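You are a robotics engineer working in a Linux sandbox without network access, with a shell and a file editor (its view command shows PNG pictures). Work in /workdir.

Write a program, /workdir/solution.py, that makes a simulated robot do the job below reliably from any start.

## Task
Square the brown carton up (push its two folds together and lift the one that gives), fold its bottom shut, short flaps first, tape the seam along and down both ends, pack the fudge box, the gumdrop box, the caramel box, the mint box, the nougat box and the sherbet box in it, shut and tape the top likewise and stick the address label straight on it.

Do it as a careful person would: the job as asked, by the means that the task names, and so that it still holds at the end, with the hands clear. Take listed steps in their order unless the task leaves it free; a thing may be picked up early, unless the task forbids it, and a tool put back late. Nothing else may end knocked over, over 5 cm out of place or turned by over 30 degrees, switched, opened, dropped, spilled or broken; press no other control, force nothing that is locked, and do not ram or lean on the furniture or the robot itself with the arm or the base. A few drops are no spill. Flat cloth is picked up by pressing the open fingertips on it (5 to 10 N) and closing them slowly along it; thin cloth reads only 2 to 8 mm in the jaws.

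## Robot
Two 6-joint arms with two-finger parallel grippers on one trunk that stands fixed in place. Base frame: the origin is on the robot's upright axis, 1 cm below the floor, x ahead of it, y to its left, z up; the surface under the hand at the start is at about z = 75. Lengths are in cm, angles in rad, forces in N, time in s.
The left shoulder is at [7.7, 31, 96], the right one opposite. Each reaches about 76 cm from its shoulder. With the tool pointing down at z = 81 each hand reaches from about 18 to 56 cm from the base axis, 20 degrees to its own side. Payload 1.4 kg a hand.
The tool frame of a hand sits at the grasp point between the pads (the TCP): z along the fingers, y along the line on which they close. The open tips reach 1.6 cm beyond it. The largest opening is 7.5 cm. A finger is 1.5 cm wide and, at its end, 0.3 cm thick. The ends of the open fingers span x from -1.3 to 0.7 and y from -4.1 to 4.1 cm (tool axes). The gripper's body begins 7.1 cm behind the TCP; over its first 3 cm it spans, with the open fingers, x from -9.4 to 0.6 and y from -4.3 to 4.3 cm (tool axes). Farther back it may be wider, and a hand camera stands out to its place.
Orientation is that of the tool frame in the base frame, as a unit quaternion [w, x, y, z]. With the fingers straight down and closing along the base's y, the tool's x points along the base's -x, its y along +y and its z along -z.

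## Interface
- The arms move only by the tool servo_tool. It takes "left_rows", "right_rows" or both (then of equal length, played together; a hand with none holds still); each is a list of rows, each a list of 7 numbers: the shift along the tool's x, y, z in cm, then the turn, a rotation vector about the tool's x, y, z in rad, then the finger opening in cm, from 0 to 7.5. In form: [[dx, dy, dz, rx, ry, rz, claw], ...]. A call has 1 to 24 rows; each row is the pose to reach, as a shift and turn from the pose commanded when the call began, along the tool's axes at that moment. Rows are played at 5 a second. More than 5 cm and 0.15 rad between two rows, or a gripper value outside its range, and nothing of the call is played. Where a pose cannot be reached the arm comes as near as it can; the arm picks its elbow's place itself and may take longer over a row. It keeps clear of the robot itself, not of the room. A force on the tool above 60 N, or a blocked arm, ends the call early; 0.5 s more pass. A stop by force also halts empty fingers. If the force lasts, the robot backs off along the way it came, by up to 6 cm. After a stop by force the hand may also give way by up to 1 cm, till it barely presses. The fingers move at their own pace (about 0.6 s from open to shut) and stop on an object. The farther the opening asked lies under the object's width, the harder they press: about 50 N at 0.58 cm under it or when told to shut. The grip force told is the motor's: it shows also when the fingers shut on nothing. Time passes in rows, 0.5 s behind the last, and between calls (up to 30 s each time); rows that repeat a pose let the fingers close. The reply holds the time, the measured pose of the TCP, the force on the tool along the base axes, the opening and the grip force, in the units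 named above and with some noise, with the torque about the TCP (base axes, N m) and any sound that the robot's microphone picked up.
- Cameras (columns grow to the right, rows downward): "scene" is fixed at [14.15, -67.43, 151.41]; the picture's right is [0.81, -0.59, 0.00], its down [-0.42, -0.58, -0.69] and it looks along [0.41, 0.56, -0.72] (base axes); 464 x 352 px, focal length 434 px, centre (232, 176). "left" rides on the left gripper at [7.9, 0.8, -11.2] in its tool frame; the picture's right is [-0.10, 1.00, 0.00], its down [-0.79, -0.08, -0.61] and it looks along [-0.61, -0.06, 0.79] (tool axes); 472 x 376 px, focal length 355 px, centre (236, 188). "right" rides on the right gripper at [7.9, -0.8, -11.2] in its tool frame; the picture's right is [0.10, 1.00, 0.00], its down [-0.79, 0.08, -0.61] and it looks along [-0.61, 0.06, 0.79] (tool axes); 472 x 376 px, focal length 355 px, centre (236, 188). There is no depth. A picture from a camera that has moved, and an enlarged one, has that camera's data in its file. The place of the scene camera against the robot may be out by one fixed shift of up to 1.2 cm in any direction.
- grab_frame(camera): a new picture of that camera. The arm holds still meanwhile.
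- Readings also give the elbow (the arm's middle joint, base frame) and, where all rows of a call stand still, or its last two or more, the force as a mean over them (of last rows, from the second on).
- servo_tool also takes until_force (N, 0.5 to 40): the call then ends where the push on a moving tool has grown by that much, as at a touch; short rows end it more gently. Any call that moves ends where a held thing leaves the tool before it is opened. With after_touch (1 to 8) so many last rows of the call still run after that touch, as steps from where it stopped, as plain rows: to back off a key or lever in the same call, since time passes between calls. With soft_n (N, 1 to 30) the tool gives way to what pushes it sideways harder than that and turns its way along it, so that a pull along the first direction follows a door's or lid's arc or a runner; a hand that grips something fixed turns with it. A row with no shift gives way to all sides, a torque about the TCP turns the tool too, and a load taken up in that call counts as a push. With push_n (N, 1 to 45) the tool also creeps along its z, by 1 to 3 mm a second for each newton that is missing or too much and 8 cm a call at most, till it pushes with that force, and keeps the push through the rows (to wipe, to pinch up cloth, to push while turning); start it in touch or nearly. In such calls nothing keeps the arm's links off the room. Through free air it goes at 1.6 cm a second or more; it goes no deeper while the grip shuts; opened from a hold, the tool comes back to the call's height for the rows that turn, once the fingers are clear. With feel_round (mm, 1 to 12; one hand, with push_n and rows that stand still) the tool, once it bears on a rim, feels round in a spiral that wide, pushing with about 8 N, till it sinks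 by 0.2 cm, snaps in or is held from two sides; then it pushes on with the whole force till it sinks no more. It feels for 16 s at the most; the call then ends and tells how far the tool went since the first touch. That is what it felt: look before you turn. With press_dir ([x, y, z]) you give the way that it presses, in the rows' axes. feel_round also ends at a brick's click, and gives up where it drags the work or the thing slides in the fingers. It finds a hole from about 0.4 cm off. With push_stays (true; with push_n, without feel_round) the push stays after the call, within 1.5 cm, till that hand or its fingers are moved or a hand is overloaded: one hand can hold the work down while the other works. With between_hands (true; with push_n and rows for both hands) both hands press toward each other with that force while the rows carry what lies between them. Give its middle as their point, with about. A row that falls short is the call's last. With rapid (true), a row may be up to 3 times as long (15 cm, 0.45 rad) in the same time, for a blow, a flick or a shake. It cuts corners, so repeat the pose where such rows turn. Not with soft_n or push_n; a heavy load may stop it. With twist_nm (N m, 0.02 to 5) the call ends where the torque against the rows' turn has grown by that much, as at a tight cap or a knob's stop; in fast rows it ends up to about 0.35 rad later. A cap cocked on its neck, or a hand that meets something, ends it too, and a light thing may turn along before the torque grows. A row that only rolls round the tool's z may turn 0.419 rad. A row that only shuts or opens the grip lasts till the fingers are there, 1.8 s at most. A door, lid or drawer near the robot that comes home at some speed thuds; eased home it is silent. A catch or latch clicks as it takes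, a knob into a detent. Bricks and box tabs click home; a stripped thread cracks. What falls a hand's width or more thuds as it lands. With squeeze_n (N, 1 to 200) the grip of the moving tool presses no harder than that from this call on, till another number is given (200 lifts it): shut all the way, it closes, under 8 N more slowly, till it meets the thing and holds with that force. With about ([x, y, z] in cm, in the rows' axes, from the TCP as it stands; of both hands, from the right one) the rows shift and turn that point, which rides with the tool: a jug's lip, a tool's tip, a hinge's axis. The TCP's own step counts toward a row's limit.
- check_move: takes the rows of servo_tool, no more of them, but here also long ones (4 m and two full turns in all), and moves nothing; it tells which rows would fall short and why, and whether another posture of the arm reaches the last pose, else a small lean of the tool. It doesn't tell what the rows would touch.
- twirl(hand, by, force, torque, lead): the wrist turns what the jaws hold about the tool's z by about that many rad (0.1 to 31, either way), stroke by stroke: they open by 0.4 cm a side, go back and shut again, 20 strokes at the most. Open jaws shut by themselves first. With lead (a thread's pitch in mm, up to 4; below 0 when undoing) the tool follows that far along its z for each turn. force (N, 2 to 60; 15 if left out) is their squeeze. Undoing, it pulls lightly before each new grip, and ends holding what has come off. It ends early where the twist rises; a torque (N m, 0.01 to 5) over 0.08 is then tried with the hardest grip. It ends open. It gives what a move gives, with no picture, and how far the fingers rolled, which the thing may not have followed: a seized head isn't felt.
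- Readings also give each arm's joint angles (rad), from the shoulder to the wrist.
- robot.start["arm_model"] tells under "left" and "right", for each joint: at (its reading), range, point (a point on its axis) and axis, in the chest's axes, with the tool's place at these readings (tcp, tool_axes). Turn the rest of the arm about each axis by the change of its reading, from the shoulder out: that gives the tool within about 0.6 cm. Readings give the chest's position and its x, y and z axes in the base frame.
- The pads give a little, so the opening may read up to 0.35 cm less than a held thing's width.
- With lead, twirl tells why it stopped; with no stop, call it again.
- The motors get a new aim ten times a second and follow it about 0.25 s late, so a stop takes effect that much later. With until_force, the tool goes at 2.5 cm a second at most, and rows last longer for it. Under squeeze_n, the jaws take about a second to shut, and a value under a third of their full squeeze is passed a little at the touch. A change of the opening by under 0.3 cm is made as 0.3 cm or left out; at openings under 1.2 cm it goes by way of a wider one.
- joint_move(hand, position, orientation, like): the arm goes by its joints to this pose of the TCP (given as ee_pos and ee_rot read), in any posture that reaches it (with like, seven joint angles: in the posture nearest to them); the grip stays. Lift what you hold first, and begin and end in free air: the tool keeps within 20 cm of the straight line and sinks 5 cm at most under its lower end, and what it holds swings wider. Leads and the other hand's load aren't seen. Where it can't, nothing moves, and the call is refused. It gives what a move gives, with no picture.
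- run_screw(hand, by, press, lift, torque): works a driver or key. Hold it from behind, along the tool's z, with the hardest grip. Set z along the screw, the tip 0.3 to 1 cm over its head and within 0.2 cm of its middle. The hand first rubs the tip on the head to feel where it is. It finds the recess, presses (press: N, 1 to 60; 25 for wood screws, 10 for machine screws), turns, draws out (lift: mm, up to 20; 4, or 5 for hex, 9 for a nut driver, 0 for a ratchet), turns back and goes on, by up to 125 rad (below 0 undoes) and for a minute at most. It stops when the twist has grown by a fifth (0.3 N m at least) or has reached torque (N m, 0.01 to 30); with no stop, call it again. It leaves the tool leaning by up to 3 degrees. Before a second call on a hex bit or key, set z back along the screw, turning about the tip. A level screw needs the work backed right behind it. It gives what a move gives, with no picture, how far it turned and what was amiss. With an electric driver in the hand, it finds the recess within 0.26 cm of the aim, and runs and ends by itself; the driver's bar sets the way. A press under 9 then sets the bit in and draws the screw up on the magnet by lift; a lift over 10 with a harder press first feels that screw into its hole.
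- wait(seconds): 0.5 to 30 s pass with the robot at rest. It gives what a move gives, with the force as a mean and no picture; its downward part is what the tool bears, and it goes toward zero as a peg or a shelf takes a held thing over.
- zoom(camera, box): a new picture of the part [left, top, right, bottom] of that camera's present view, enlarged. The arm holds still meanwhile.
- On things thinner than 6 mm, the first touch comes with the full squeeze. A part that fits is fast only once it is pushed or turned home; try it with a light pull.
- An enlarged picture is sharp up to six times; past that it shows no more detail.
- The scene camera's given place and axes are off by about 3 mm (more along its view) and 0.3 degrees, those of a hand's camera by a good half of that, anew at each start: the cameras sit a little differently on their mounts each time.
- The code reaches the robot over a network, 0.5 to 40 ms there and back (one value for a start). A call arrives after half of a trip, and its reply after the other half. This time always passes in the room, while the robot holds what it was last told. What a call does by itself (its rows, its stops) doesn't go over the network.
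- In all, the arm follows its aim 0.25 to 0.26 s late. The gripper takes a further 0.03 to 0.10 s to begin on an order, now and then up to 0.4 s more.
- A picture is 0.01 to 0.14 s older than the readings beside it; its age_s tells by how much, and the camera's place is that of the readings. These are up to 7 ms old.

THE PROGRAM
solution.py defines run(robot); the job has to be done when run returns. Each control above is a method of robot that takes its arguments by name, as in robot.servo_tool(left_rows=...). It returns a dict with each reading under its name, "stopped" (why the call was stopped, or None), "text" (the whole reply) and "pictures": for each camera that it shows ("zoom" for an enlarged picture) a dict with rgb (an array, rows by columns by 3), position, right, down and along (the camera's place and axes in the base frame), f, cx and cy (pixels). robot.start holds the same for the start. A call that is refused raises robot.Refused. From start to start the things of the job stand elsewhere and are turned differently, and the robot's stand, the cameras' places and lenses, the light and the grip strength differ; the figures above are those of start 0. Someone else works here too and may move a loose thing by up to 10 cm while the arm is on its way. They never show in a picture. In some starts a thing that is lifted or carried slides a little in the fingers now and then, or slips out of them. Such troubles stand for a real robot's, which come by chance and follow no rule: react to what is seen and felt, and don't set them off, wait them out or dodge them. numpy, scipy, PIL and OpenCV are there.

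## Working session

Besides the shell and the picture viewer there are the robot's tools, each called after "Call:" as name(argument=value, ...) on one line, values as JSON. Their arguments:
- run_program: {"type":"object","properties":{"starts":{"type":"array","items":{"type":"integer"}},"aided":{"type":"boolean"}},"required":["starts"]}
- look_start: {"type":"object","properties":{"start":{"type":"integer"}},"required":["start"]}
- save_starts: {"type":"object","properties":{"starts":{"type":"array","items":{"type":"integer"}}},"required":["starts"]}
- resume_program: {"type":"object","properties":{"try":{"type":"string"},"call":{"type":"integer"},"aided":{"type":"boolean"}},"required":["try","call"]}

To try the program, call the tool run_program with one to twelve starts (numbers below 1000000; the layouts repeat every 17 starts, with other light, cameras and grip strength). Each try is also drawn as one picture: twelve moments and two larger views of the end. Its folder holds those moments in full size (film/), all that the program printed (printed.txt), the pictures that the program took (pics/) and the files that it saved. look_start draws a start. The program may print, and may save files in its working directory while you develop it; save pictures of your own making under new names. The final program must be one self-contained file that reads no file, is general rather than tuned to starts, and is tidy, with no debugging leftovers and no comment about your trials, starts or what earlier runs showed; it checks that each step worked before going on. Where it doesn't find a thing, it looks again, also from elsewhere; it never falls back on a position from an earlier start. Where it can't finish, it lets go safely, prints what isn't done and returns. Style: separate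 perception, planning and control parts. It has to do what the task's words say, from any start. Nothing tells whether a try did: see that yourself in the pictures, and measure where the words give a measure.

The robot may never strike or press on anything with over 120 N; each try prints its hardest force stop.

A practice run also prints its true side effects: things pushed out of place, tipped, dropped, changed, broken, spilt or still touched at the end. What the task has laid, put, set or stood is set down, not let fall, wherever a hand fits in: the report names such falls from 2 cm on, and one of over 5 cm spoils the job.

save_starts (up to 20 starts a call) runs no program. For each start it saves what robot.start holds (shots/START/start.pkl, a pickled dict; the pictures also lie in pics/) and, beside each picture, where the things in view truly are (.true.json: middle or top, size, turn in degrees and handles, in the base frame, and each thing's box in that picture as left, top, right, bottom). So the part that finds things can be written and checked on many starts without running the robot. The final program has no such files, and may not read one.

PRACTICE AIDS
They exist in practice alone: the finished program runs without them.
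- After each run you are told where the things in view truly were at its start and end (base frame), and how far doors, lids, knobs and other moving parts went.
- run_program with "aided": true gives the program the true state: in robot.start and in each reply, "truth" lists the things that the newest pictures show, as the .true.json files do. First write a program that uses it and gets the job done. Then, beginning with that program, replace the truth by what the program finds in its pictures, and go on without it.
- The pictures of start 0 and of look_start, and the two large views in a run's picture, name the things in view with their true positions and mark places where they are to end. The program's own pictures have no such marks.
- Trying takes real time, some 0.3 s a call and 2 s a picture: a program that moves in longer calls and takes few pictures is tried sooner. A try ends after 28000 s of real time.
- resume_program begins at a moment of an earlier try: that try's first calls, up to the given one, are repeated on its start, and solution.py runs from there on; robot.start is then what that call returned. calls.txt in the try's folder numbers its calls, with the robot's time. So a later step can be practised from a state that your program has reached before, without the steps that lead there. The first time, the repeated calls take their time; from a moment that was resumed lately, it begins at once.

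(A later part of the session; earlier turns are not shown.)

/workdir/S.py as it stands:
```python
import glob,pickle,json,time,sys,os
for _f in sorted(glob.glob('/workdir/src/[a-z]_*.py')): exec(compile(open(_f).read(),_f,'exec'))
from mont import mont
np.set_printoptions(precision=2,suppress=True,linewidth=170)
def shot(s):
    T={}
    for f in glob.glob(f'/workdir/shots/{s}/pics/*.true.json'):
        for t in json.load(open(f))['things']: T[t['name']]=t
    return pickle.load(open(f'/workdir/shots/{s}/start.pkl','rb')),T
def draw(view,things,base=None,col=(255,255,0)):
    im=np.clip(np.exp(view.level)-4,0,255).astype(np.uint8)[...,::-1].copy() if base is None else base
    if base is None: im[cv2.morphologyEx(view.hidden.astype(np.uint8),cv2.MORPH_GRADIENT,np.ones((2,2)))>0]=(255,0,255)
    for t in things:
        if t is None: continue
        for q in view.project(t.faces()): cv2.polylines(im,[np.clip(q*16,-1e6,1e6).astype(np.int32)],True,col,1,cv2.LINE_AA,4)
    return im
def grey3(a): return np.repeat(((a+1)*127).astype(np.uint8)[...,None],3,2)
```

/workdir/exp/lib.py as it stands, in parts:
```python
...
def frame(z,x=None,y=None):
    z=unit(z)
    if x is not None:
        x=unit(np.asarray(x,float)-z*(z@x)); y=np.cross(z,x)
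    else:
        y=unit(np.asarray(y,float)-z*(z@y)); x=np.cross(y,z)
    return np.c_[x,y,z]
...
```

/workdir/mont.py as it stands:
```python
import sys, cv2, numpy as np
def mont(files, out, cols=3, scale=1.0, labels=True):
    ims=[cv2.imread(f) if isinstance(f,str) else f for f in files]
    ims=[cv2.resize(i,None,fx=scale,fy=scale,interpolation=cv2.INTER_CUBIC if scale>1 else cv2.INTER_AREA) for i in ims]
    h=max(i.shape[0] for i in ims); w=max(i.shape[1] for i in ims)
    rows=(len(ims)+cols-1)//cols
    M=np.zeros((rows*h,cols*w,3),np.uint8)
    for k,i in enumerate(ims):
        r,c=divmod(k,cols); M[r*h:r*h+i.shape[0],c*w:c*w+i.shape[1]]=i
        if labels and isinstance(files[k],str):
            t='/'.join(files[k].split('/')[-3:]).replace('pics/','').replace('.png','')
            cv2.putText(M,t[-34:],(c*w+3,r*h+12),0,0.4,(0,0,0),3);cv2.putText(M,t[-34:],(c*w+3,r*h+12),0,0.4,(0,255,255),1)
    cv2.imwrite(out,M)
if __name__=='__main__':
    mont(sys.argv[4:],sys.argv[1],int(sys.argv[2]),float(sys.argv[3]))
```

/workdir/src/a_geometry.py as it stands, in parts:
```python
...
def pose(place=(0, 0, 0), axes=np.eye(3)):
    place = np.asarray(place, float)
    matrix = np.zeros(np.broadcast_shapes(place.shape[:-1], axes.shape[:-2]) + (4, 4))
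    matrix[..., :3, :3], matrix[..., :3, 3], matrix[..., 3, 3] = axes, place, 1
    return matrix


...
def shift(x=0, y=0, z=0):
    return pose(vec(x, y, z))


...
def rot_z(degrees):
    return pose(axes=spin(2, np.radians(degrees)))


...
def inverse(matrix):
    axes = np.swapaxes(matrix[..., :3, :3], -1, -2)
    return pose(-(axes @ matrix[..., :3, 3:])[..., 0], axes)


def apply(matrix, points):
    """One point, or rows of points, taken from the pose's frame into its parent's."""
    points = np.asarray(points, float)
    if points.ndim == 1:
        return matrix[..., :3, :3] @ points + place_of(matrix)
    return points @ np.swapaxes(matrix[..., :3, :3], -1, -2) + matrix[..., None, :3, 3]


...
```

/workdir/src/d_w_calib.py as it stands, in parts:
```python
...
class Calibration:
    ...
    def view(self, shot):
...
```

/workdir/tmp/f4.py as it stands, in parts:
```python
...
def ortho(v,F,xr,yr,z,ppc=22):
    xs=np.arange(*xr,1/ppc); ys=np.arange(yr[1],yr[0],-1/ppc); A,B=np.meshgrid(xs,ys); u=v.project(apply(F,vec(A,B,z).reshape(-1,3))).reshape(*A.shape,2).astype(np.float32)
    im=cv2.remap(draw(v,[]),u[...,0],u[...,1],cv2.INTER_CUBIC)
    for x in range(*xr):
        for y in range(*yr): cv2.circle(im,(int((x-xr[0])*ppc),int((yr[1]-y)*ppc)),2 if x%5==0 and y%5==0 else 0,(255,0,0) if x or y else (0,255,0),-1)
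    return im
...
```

Call:
run_program(starts=[11,14,19,25,27,33], aided=true)

```text
start 11: the program ran to its end; ended at 94 s after 62 calls; force stops 0; side effects: none; picture: runs/044_start11/film.png
truly, at the start (base frame, cm): brown carton middle [30.4, -11.6, 74.4], turned -94.0 degrees; fudge box middle [28.5, 24.2, 75.8], turned 90.0 degrees; brown carton inside top [25.9, -11.3, 83.1], turned -94.0 degrees; gumdrop box middle [47.1, 22.3, 75.6], turned -13.0 degrees; caramel box middle [51.7, -19.5, 75.7], turned 85.0 degrees; mint box middle [56.7, 6.0, 75.3], turned -159.0 degrees; nougat box middle [55.8, 17.9, 75.6], turned 116.0 degrees; sherbet box middle [56.7, -3.8, 75.6], turned -142.0 degrees; address label middle [45.9, -48.3, 81.7], turned -94.0 degrees; brown carton back wall middle [29.2, -28.6, 75.4], turned to 178.0 degrees (shut 90.0, open 0.0); brown carton back top flap middle [38.6, -29.2, 75.4], turned to 0.0 degrees (shut 90.0, open 0.0); brown carton right wall middle [29.0, -32.1, 74.7], turned to 2.0 degrees (shut 90.0, open 0.0); brown carton right top flap middle [38.0, -32.7, 74.7], turned to -0.0 degrees (shut 90.0, open 0.0); brown carton front top flap middle [39.7, -12.3, 74.4], turned to 0.0 degrees (shut 90.0, open 0.0); brown carton back bottom flap middle [19.9, -27.9, 75.4], turned to 0.0 degrees (shut 90.0, open 0.0); brown carton left wall middle [30.6, -8.1, 75.1], turned to 2.0 degrees (shut 90.0, open 0.0)
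truly, at the end (base frame, cm): fudge box middle [28.5, 24.2, 75.8], turned 90.0 degrees; brown carton inside top [25.9, -11.3, 83.1], turned -94.0 degrees; gumdrop box middle [47.1, 22.3, 75.6], turned -13.0 degrees; caramel box middle [51.7, -19.5, 75.7], turned 85.0 degrees; mint box middle [56.7, 6.0, 75.3], turned -159.0 degrees; nougat box middle [55.8, 17.9, 75.6], turned 116.0 degrees; sherbet box middle [56.7, -3.8, 75.6], turned -142.0 degrees; address label middle [45.9, -48.3, 81.7], turned -94.0 degrees; brown carton right bottom flap middle [20.0, -31.5, 74.7], turned to -0.0 degrees (shut 90.0, open 0.0); brown carton back bottom flap middle [19.9, -27.9, 75.4], turned to 0.0 degrees (shut 90.0, open 0.0)
truly, parts that move: brown carton back wall turns from 90 (shut) to 0 (open) degrees: 178 at the start, 178 to 178 on the way, 178 at the end; brown carton back top flap turns from 90 (shut) to 0 (open) degrees: 0 at the start, 0 to 0 on the way, 0 at the end; brown carton right wall turns from 90 (shut) to 0 (open) degrees: 2 at the start, 2 to 2 on the way, 2 at the end; brown carton right top flap turns from 90 (shut) to 0 (open) degrees: -0 at the start, -0 to -0 on the way, -0 at the end; brown carton front top flap turns from 90 (shut) to 0 (open) degrees: 0 at the start, 0 to 0 on the way, 0 at the end; brown carton back bottom flap turns from 90 (shut) to 0 (open) degrees: 0 at the start, 0 to 0 on the way, 0 at the end; brown carton left wall turns from 90 (shut) to 0 (open) degrees: 2 at the start, 2 to 2 on the way, 2 at the end; brown carton right bottom flap turns from 90 (shut) to 0 (open) degrees: -0 at the start, -0 to -0 on the way, -0 at the end
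29 62

start 14: the program ran to its end; ended at 106 s after 63 calls; force stops 0; side effects: none; picture: runs/044_start14/film.png
truly, at the start (base frame, cm): fudge box middle [53.2, 22.4, 76.0], turned -127.0 degrees; brown carton inside top [44.4, -3.1, 83.3], turned -87.0 degrees; gumdrop box middle [42.6, 36.7, 75.8], turned -137.0 degrees; caramel box middle [61.4, 36.7, 76.0], turned -79.0 degrees; mint box middle [39.3, 25.2, 75.5], turned -94.0 degrees; nougat box middle [67.9, 14.8, 75.8], turned -3.0 degrees; sherbet box middle [72.3, 2.1, 75.9], turned -174.0 degrees; address label middle [68.4, -37.6, 82.0], turned -87.0 degrees; brown carton front bottom flap middle [39.4, -3.3, 74.6], turned to 0.0 degrees (shut 90.0, open 0.0); brown carton left bottom flap middle [39.7, 0.2, 75.3], turned to 0.0 degrees (shut 90.0, open 0.0); brown carton back bottom flap middle [40.2, -20.3, 75.6], turned to 0.0 degrees (shut 90.0, open 0.0); brown carton right bottom flap middle [40.8, -23.8, 74.9], turned to -0.0 degrees (shut 90.0, open 0.0); brown carton left wall middle [48.7, 0.6, 75.3], turned to 2.0 degrees (shut 90.0, open 0.0); brown carton back wall middle [49.6, -19.9, 75.6], turned to 178.0 degrees (shut 90.0, open 0.0); brown carton right wall middle [49.7, -23.4, 74.9], turned to 2.0 degrees (shut 90.0, open 0.0); brown carton left top flap middle [57.6, 1.0, 75.3], turned to 0.0 degrees (shut 90.0, open 0.0)
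truly, at the end (base frame, cm): brown carton middle [48.8, -2.9, 74.6], turned -87.0 degrees; fudge box middle [53.2, 22.4, 76.0], turned -127.0 degrees; brown carton inside top [44.4, -3.1, 83.3], turned -87.0 degrees; gumdrop box middle [42.6, 36.7, 75.8], turned -137.0 degrees; caramel box middle [61.4, 36.7, 76.0], turned -79.0 degrees; mint box middle [39.3, 25.2, 75.5], turned -94.0 degrees; nougat box middle [67.9, 14.8, 75.8], turned -3.0 degrees; sherbet box middle [72.3, 2.1, 75.9], turned -174.0 degrees; address label middle [68.4, -37.6, 82.0], turned -87.0 degrees
truly, parts that move: brown carton front bottom flap turns from 90 (shut) to 0 (open) degrees: 0 at the start, 0 to 0 on the way, 0 at the end; brown carton left bottom flap turns from 90 (shut) to 0 (open) degrees: 0 at the start, 0 to 0 on the way, 0 at the end; brown carton back bottom flap turns from 90 (shut) to 0 (open) degrees: 0 at the start, 0 to 0 on the way, 0 at the end; brown carton right bottom flap turns from 90 (shut) to 0 (open) degrees: -0 at the start, -0 to -0 on the way, -0 at the end; brown carton left wall turns from 90 (shut) to 0 (open) degrees: 2 at the start, 2 to 2 on the way, 2 at the end; brown carton back wall turns from 90 (shut) to 0 (open) degrees: 178 at the start, 178 to 178 on the way, 178 at the end; brown carton right wall turns from 90 (shut) to 0 (open) degrees: 2 at the start, 2 to 2 on the way, 2 at the end; brown carton left top flap turns from 90 (shut) to 0 (open) degrees: 0 at the start, 0 to 0 on the way, 0 at the end
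29 63

start 19: the program ran to its end; ended at 97 s after 62 calls; force stops 0; side effects: none; picture: runs/044_start19/film.png
truly, at the start (base frame, cm): brown carton middle [34.9, -5.5, 74.8], turned -104.0 degrees; fudge box middle [19.7, 23.2, 76.3], turned -119.0 degrees; brown carton inside top [30.6, -4.4, 83.5], turned -104.0 degrees; gumdrop box middle [36.8, 18.5, 76.0], turned 158.0 degrees; caramel box middle [48.8, 10.9, 76.2], turned -96.0 degrees; mint box middle [46.9, 25.0, 75.7], turned -162.0 degrees; nougat box middle [25.4, 38.9, 76.0], turned -77.0 degrees; sherbet box middle [44.4, 35.3, 76.1], turned 137.0 degrees; address label middle [54.3, -30.1, 82.1], turned -94.0 degrees; brown carton front bottom flap middle [25.8, -3.2, 74.8], turned to 0.0 degrees (shut 90.0, open 0.0); brown carton left bottom flap middle [27.0, 0.1, 75.5], turned to 0.0 degrees (shut 90.0, open 0.0); brown carton left wall middle [35.8, -2.1, 75.5], turned to 2.0 degrees (shut 90.0, open 0.0); brown carton back bottom flap middle [21.7, -19.7, 75.8], turned to 0.0 degrees (shut 90.0, open 0.0); brown carton back wall middle [30.8, -21.9, 75.8], turned to 178.0 degrees (shut 90.0, open 0.0); brown carton right bottom flap middle [21.2, -23.2, 75.1], turned to -0.0 degrees (shut 90.0, open 0.0); brown carton right wall middle [29.9, -25.4, 75.1], turned to 2.0 degrees (shut 90.0, open 0.0)
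truly, at the end (base frame, cm): brown carton middle [34.9, -5.5, 74.8], turned -104.0 degrees; fudge box middle [19.7, 23.2, 76.3], turned -119.0 degrees; brown carton inside top [30.6, -4.4, 83.5], turned -104.0 degrees; gumdrop box middle [36.8, 18.5, 76.0], turned 158.0 degrees; caramel box middle [48.8, 10.9, 76.2], turned -96.0 degrees; mint box middle [46.9, 25.0, 75.7], turned -162.0 degrees; nougat box middle [25.4, 38.9, 76.0], turned -77.0 degrees; sherbet box middle [44.4, 35.3, 76.1], turned 137.0 degrees; address label middle [54.3, -30.1, 82.1], turned -94.0 degrees
truly, parts that move: brown carton front bottom flap turns from 90 (shut) to 0 (open) degrees: 0 at the start, 0 to 0 on the way, 0 at the end; brown carton left bottom flap turns from 90 (shut) to 0 (open) degrees: 0 at the start, 0 to 0 on the way, 0 at the end; brown carton left wall turns from 90 (shut) to 0 (open) degrees: 2 at the start, 2 to 2 on the way, 2 at the end; brown carton back bottom flap turns from 90 (shut) to 0 (open) degrees: 0 at the start, 0 to 0 on the way, 0 at the end; brown carton back wall turns from 90 (shut) to 0 (open) degrees: 178 at the start, 178 to 178 on the way, 178 at the end; brown carton right bottom flap turns from 90 (shut) to 0 (open) degrees: -0 at the start, -0 to -0 on the way, -0 at the end; brown carton right wall turns from 90 (shut) to 0 (open) degrees: 2 at the start, 2 to 2 on the way, 2 at the end; brown carton left top flap turns from 90 (shut) to 0 (open) degrees: 0 at the start, 0 to 0 on the way, 0 at the end
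29 62

start 25: the program ran to its end; ended at 103 s after 62 calls; force stops 0; side effects: none; picture: runs/044_start25/film.png
truly, at the start (base frame, cm): brown carton middle [37.6, -18.5, 75.0], turned -105.0 degrees; fudge box middle [23.4, 3.3, 76.7], turned 134.0 degrees; brown carton inside top [33.3, -17.4, 83.7], turned -105.0 degrees; gumdrop box middle [29.7, 22.9, 76.4], turned -74.0 degrees; caramel box middle [46.5, 6.9, 76.6], turned 166.0 degrees; mint box middle [59.2, -0.8, 76.0], turned 99.0 degrees; nougat box middle [60.5, -10.2, 76.4], turned -6.0 degrees; sherbet box middle [32.9, 12.5, 76.5], turned 89.0 degrees; address label middle [58.2, -50.6, 82.4], turned -132.0 degrees; brown carton front bottom flap middle [28.5, -16.1, 75.0], turned to 0.0 degrees (shut 90.0, open 0.0); brown carton left wall middle [38.5, -15.1, 75.7], turned to 2.0 degrees (shut 90.0, open 0.0); brown carton left bottom flap middle [29.8, -12.8, 75.7], turned to 0.0 degrees (shut 90.0, open 0.0); brown carton back wall middle [33.1, -34.9, 76.0], turned to 178.0 degrees (shut 90.0, open 0.0); brown carton back bottom flap middle [24.1, -32.5, 76.0], turned to 0.0 degrees (shut 90.0, open 0.0); brown carton front top flap middle [46.6, -21.0, 75.0], turned to 0.0 degrees (shut 90.0, open 0.0); brown carton left top flap middle [47.2, -17.5, 75.7], turned to 0.0 degrees (shut 90.0, open 0.0)
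truly, at the end (base frame, cm): fudge box middle [23.4, 3.3, 76.7], turned 134.0 degrees; brown carton inside top [33.3, -17.4, 83.7], turned -105.0 degrees; gumdrop box middle [29.7, 22.9, 76.4], turned -74.0 degrees; caramel box middle [46.5, 6.9, 76.6], turned 166.0 degrees; mint box middle [59.2, -0.8, 76.0], turned 99.0 degrees; nougat box middle [60.5, -10.2, 76.4], turned -6.0 degrees; sherbet box middle [32.9, 12.5, 76.5], turned 89.0 degrees; address label middle [58.2, -50.6, 82.4], turned -132.0 degrees; brown carton right bottom flap middle [23.5, -36.0, 75.3], turned to -0.0 degrees (shut 90.0, open 0.0); brown carton back bottom flap middle [24.1, -32.5, 76.0], turned to 0.0 degrees (shut 90.0, open 0.0)
truly, parts that move: brown carton front bottom flap turns from 90 (shut) to 0 (open) degrees: 0 at the start, 0 to 0 on the way, 0 at the end; brown carton left wall turns from 90 (shut) to 0 (open) degrees: 2 at the start, 2 to 2 on the way, 2 at the end; brown carton left bottom flap turns from 90 (shut) to 0 (open) degrees: 0 at the start, 0 to 0 on the way, 0 at the end; brown carton back wall turns from 90 (shut) to 0 (open) degrees: 178 at the start, 178 to 178 on the way, 178 at the end; brown carton back bottom flap turns from 90 (shut) to 0 (open) degrees: 0 at the start, 0 to 0 on the way, 0 at the end; brown carton front top flap turns from 90 (shut) to 0 (open) degrees: 0 at the start, 0 to 0 on the way, 0 at the end; brown carton left top flap turns from 90 (shut) to 0 (open) degrees: 0 at the start, 0 to 0 on the way, 0 at the end; brown carton right bottom flap turns from 90 (shut) to 0 (open) degrees: -0 at the start, -0 to -0 on the way, -0 at the end
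29 62

start 27: the program ran to its end; ended at 103 s after 63 calls; force stops 0; side effects: none; picture: runs/044_start27/film.png
truly, at the start (base frame, cm): fudge box middle [37.3, 8.0, 76.7], turned 7.0 degrees; brown carton inside top [45.6, -10.2, 83.8], turned -115.0 degrees; gumdrop box middle [36.5, 21.6, 76.4], turned 91.0 degrees; caramel box middle [63.6, 17.1, 76.6], turned -15.0 degrees; mint box middle [58.9, 7.8, 76.1], turned 107.0 degrees; nougat box middle [70.7, -17.5, 76.4], turned -102.0 degrees; sherbet box middle [52.7, 21.5, 76.5], turned -107.0 degrees; address label middle [70.2, -50.8, 82.5], turned -69.0 degrees; brown carton back bottom flap middle [33.9, -23.5, 76.1], turned to 0.0 degrees (shut 90.0, open 0.0); brown carton front bottom flap middle [41.2, -8.1, 75.1], turned to 0.0 degrees (shut 90.0, open 0.0); brown carton left bottom flap middle [43.0, -5.1, 75.8], turned to 0.0 degrees (shut 90.0, open 0.0); brown carton back wall middle [42.4, -27.5, 76.1], turned to 178.0 degrees (shut 90.0, open 0.0); brown carton left wall middle [51.1, -9.0, 75.8], turned to 2.0 degrees (shut 90.0, open 0.0); brown carton back top flap middle [50.9, -31.5, 76.1], turned to 0.0 degrees (shut 90.0, open 0.0); brown carton front top flap middle [58.1, -16.1, 75.1], turned to 0.0 degrees (shut 90.0, open 0.0); brown carton left top flap middle [59.3, -12.8, 75.8], turned to 0.0 degrees (shut 90.0, open 0.0)
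truly, at the end (base frame, cm): brown carton middle [49.7, -12.1, 75.1], turned -115.0 degrees; fudge box middle [37.3, 8.0, 76.7], turned 7.0 degrees; brown carton inside top [45.6, -10.2, 83.8], turned -115.0 degrees; gumdrop box middle [36.5, 21.6, 76.4], turned 91.0 degrees; caramel box middle [63.6, 17.1, 76.6], turned -15.0 degrees; mint box middle [58.9, 7.8, 76.1], turned 107.0 degrees; nougat box middle [70.7, -17.5, 76.4], turned -102.0 degrees; sherbet box middle [52.7, 21.5, 76.5], turned -107.0 degrees; address label middle [70.2, -50.8, 82.5], turned -69.0 degrees
truly, parts that move: brown carton back bottom flap turns from 90 (shut) to 0 (open) degrees: 0 at the start, 0 to 0 on the way, 0 at the end; brown carton front bottom flap turns from 90 (shut) to 0 (open) degrees: 0 at the start, 0 to 0 on the way, 0 at the end; brown carton left bottom flap turns from 90 (shut) to 0 (open) degrees: 0 at the start, 0 to 0 on the way, 0 at the end; brown carton back wall turns from 90 (shut) to 0 (open) degrees: 178 at the start, 178 to 178 on the way, 178 at the end; brown carton left wall turns from 90 (shut) to 0 (open) degrees: 2 at the start, 2 to 2 on the way, 2 at the end; brown carton back top flap turns from 90 (shut) to 0 (open) degrees: 0 at the start, 0 to 0 on the way, 0 at the end; brown carton front top flap turns from 90 (shut) to 0 (open) degrees: 0 at the start, 0 to 0 on the way, 0 at the end; brown carton left top flap turns from 90 (shut) to 0 (open) degrees: 0 at the start, 0 to 0 on the way, 0 at the end
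29 63

start 33: the program ran to its end; ended at 102 s after 64 calls; force stops 0; side effects: none; picture: runs/044_start33/film.png
truly, at the start (base frame, cm): brown carton middle [40.2, -1.2, 73.9], turned -80.0 degrees; fudge box middle [34.8, 20.0, 75.5], turned -2.0 degrees; brown carton inside top [35.8, -1.9, 82.6], turned -80.0 degrees; gumdrop box middle [50.8, 34.1, 75.2], turned -110.0 degrees; caramel box middle [60.0, 11.3, 75.4], turned -106.0 degrees; mint box middle [45.3, 17.8, 74.9], turned -117.0 degrees; nougat box middle [57.4, 23.6, 75.2], turned -157.0 degrees; sherbet box middle [64.0, -6.2, 75.3], turned 159.0 degrees; address label middle [65.3, -45.4, 81.3], turned -66.0 degrees; brown carton back bottom flap middle [33.9, -19.5, 74.9], turned to 0.0 degrees (shut 90.0, open 0.0); brown carton front bottom flap middle [31.0, -2.8, 73.9], turned to 0.0 degrees (shut 90.0, open 0.0); brown carton back wall middle [43.1, -17.9, 74.9], turned to 178.0 degrees (shut 90.0, open 0.0); brown carton left bottom flap middle [30.8, 0.8, 74.6], turned to 0.0 degrees (shut 90.0, open 0.0); brown carton left wall middle [39.6, 2.3, 74.6], turned to 2.0 degrees (shut 90.0, open 0.0); brown carton back top flap middle [52.4, -16.3, 74.9], turned to 0.0 degrees (shut 90.0, open 0.0); brown carton front top flap middle [49.5, 0.4, 73.9], turned to 0.0 degrees (shut 90.0, open 0.0)
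truly, at the end (base frame, cm): brown carton middle [40.2, -1.2, 73.9], turned -80.0 degrees; fudge box middle [34.8, 20.0, 75.5], turned -2.0 degrees; brown carton inside top [35.8, -1.9, 82.6], turned -80.0 degrees; gumdrop box middle [50.8, 34.1, 75.2], turned -110.0 degrees; caramel box middle [60.0, 11.3, 75.4], turned -106.0 degrees; mint box middle [45.3, 17.8, 74.9], turned -117.0 degrees; nougat box middle [57.4, 23.6, 75.2], turned -157.0 degrees; sherbet box middle [64.0, -6.2, 75.3], turned 159.0 degrees; address label middle [65.3, -45.4, 81.3], turned -66.0 degrees
truly, parts that move: brown carton back bottom flap turns from 90 (shut) to 0 (open) degrees: 0 at the start, 0 to 0 on the way, 0 at the end; brown carton front bottom flap turns from 90 (shut) to 0 (open) degrees: 0 at the start, 0 to 0 on the way, 0 at the end; brown carton back wall turns from 90 (shut) to 0 (open) degrees: 178 at the start, 178 to 178 on the way, 178 at the end; brown carton left bottom flap turns from 90 (shut) to 0 (open) degrees: 0 at the start, 0 to 0 on the way, 0 at the end; brown carton left wall turns from 90 (shut) to 0 (open) degrees: 2 at the start, 2 to 2 on the way, 2 at the end; brown carton back top flap turns from 90 (shut) to 0 (open) degrees: 0 at the start, 0 to 0 on the way, 0 at the end; brown carton front top flap turns from 90 (shut) to 0 (open) degrees: 0 at the start, 0 to 0 on the way, 0 at the end; brown carton left top flap turns from 90 (shut) to 0 (open) degrees: 0 at the start, 0 to 0 on the way, 0 at the end
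29 64
```

```bash
cd /workdir; PYTHONPATH=$PYTHONPATH:. python3 tmp/f4.py runs/04[34]*
```

```text
3_start0 [0.4 0.8 0.2] 0.3 1.005 0.06
_start12 [ 0.7 -0.   0.2] 0.0 1.005 0.07
3_start3 [-0.1 -0.2  0.4] 0.2 1.003 0.08
_start11 [0.1 0.4 0.7] 0.4 1.003 0.1
_start14 [0.7 0.6 0.3] -0.4 1.005 0.06
_start19 [0.2 0.3 0.3] -0.0 1.004 0.09
_start25 [0.1 0.2 0.3] 0.1 1.003 0.08
_start27 [-0.4  0.1  0.6] -0.4 0.999 0.07
_start33 [ 0.1 -0.1  0.4] -0.3 1.005 0.07
```

View /workdir/tmp/m.png

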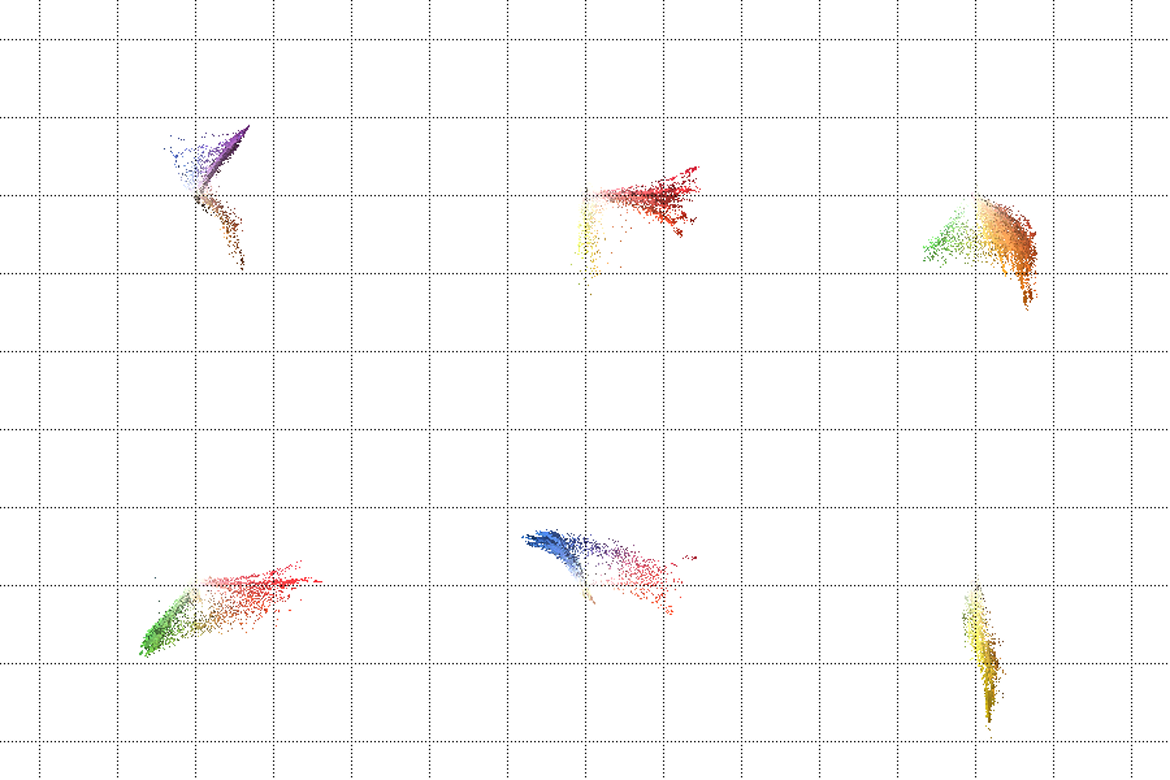

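```bash
cd /workdir
cat > tmp/f5.py <<'E'
from S import *
from tmp.f4 import ortho
def load(d):
    cal,c,e,S,L,T=pickle.load(open(d+'/sv.pkl','rb')); t=T['brown carton']; m=apply(pose(t['centre'])@rot_z(t['yaw']),[8.5,0,0]); m[2]=T['fudge box']['foot_top_z'][0]; G=c.frame@inverse(pose(m)@rot_z(t['yaw']))
    return cal,c,S,L,T,lambda n:G@pose(T[n]['centre'])@rot_z(T[n]['yaw'])
DS=[d for d in sorted(glob.glob('runs/04[34]*')) if os.path.exists(d+'/sv.pkl')]
if __name__=='__main__':
  ims=[];im2=[]
  for d in DS:
    cal,c,S,L,T,W=load(d); g=lambda n:(T[n]['centre'][:2],T[n]['yaw'],T[n]['size']) if n in T else None
    print(np.round([c.x,c.y]),g('red tape gun'),g('leaflet'),(inverse(W('label feeder'))@W('address label'))[:3,3].round(1),T['label feeder']['size'],T['address label']['size'][:2])
    if d[-2:] in('12','19'):
        for s in S[-3:-1]: ims.append(ortho(cal.view(s),W('red tape gun')@shift(-15.35,-1.69),(-2,33),(-7,10),2.6,13))
        ims.append(ortho(cal.view(S[-3]),W('address label'),(-9,9),(-7,10),0,13)); ims.append(S[-5].picture['rgb'][:221,:455,::-1])
    F=rot_z(-90); o=[ortho(cal.view(s),F,(-65,75),(5,100),c.table,2.6) for s in S[:1]]; im2.append(o[0])
  mont(ims,'tmp/a.png',4,1); mont(im2[:5],'tmp/b.png',5,1); a,b=cv2.imread('tmp/a.png'),cv2.imread('tmp/b.png'); w=min(a.shape[1],b.shape[1]); cv2.imwrite('tmp/m.png',np.vstack([a[:,:w],b[:,:w]]))
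E
PYTHONPATH=$PYTHONPATH:. python3 tmp/f5.py
```

```text
[ 46. -21.] ([46.0, -52.8], 6.0, [30.7, 12.5, 5.8]) None [-0.  -2.6  3.8] [12.0, 11.8, 7.5] [7.6, 11.4]
[ 34. -23.] ([30.6, -63.2], 4.0, [30.7, 12.5, 5.8]) None [-0.  -2.6  3.7] [12.0, 11.8, 7.5] [7.6, 11.4]
[50.  9.] ([47.4, -31.0], 13.0, [30.7, 12.5, 5.8]) ([79.2, 10.6], -85.0, [42.0, 19.3, 26.5]) [ 0.  -2.6  3.7] [12.0, 11.8, 7.5] [7.6, 11.4]
[ 30. -20.] ([29.0, -60.2], 6.0, [30.7, 12.5, 5.8]) ([72.8, -13.0], -94.0, [42.0, 19.3, 26.5]) [ 0.1 -2.6  3.7] [12.0, 11.8, 7.5] [7.6, 11.4]
[ 50. -11.] ([52.9, -51.4], 13.0, [30.7, 12.5, 5.8]) None [ 0.1 -2.6  3.8] [12.0, 11.8, 7.5] [7.6, 11.4]
[ 33. -13.] ([45.1, -49.1], 3.0, [30.7, 12.5, 5.8]) ([74.4, 0.4], -88.0, [42.0, 19.3, 26.5]) [-0.  -2.6  3.7] [12.0, 11.8, 7.5] [7.6, 11.4]
[ 36. -27.] ([29.4, -57.2], 7.0, [30.7, 12.5, 5.8]) ([75.4, -17.9], -95.0, [42.0, 19.3, 26.5]) [ 0.1 -2.6  3.8] [12.0, 11.8, 7.5] [7.6, 11.4]
[ 46. -20.] ([47.4, -53.0], 0.0, [30.7, 12.5, 5.8]) ([88.4, -8.6], -95.0, [42.0, 19.3, 26.5]) [-0.  -2.6  3.8] [12.0, 11.8, 7.5] [7.6, 11.4]
[ 42. -10.] ([41.4, -60.1], 2.0, [30.7, 12.5, 5.8]) ([83.9, 0.0], -104.0, [42.0, 19.3, 26.5]) [-0.  -2.5  3.8] [12.0, 11.8, 7.5] [7.6, 11.4]
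```

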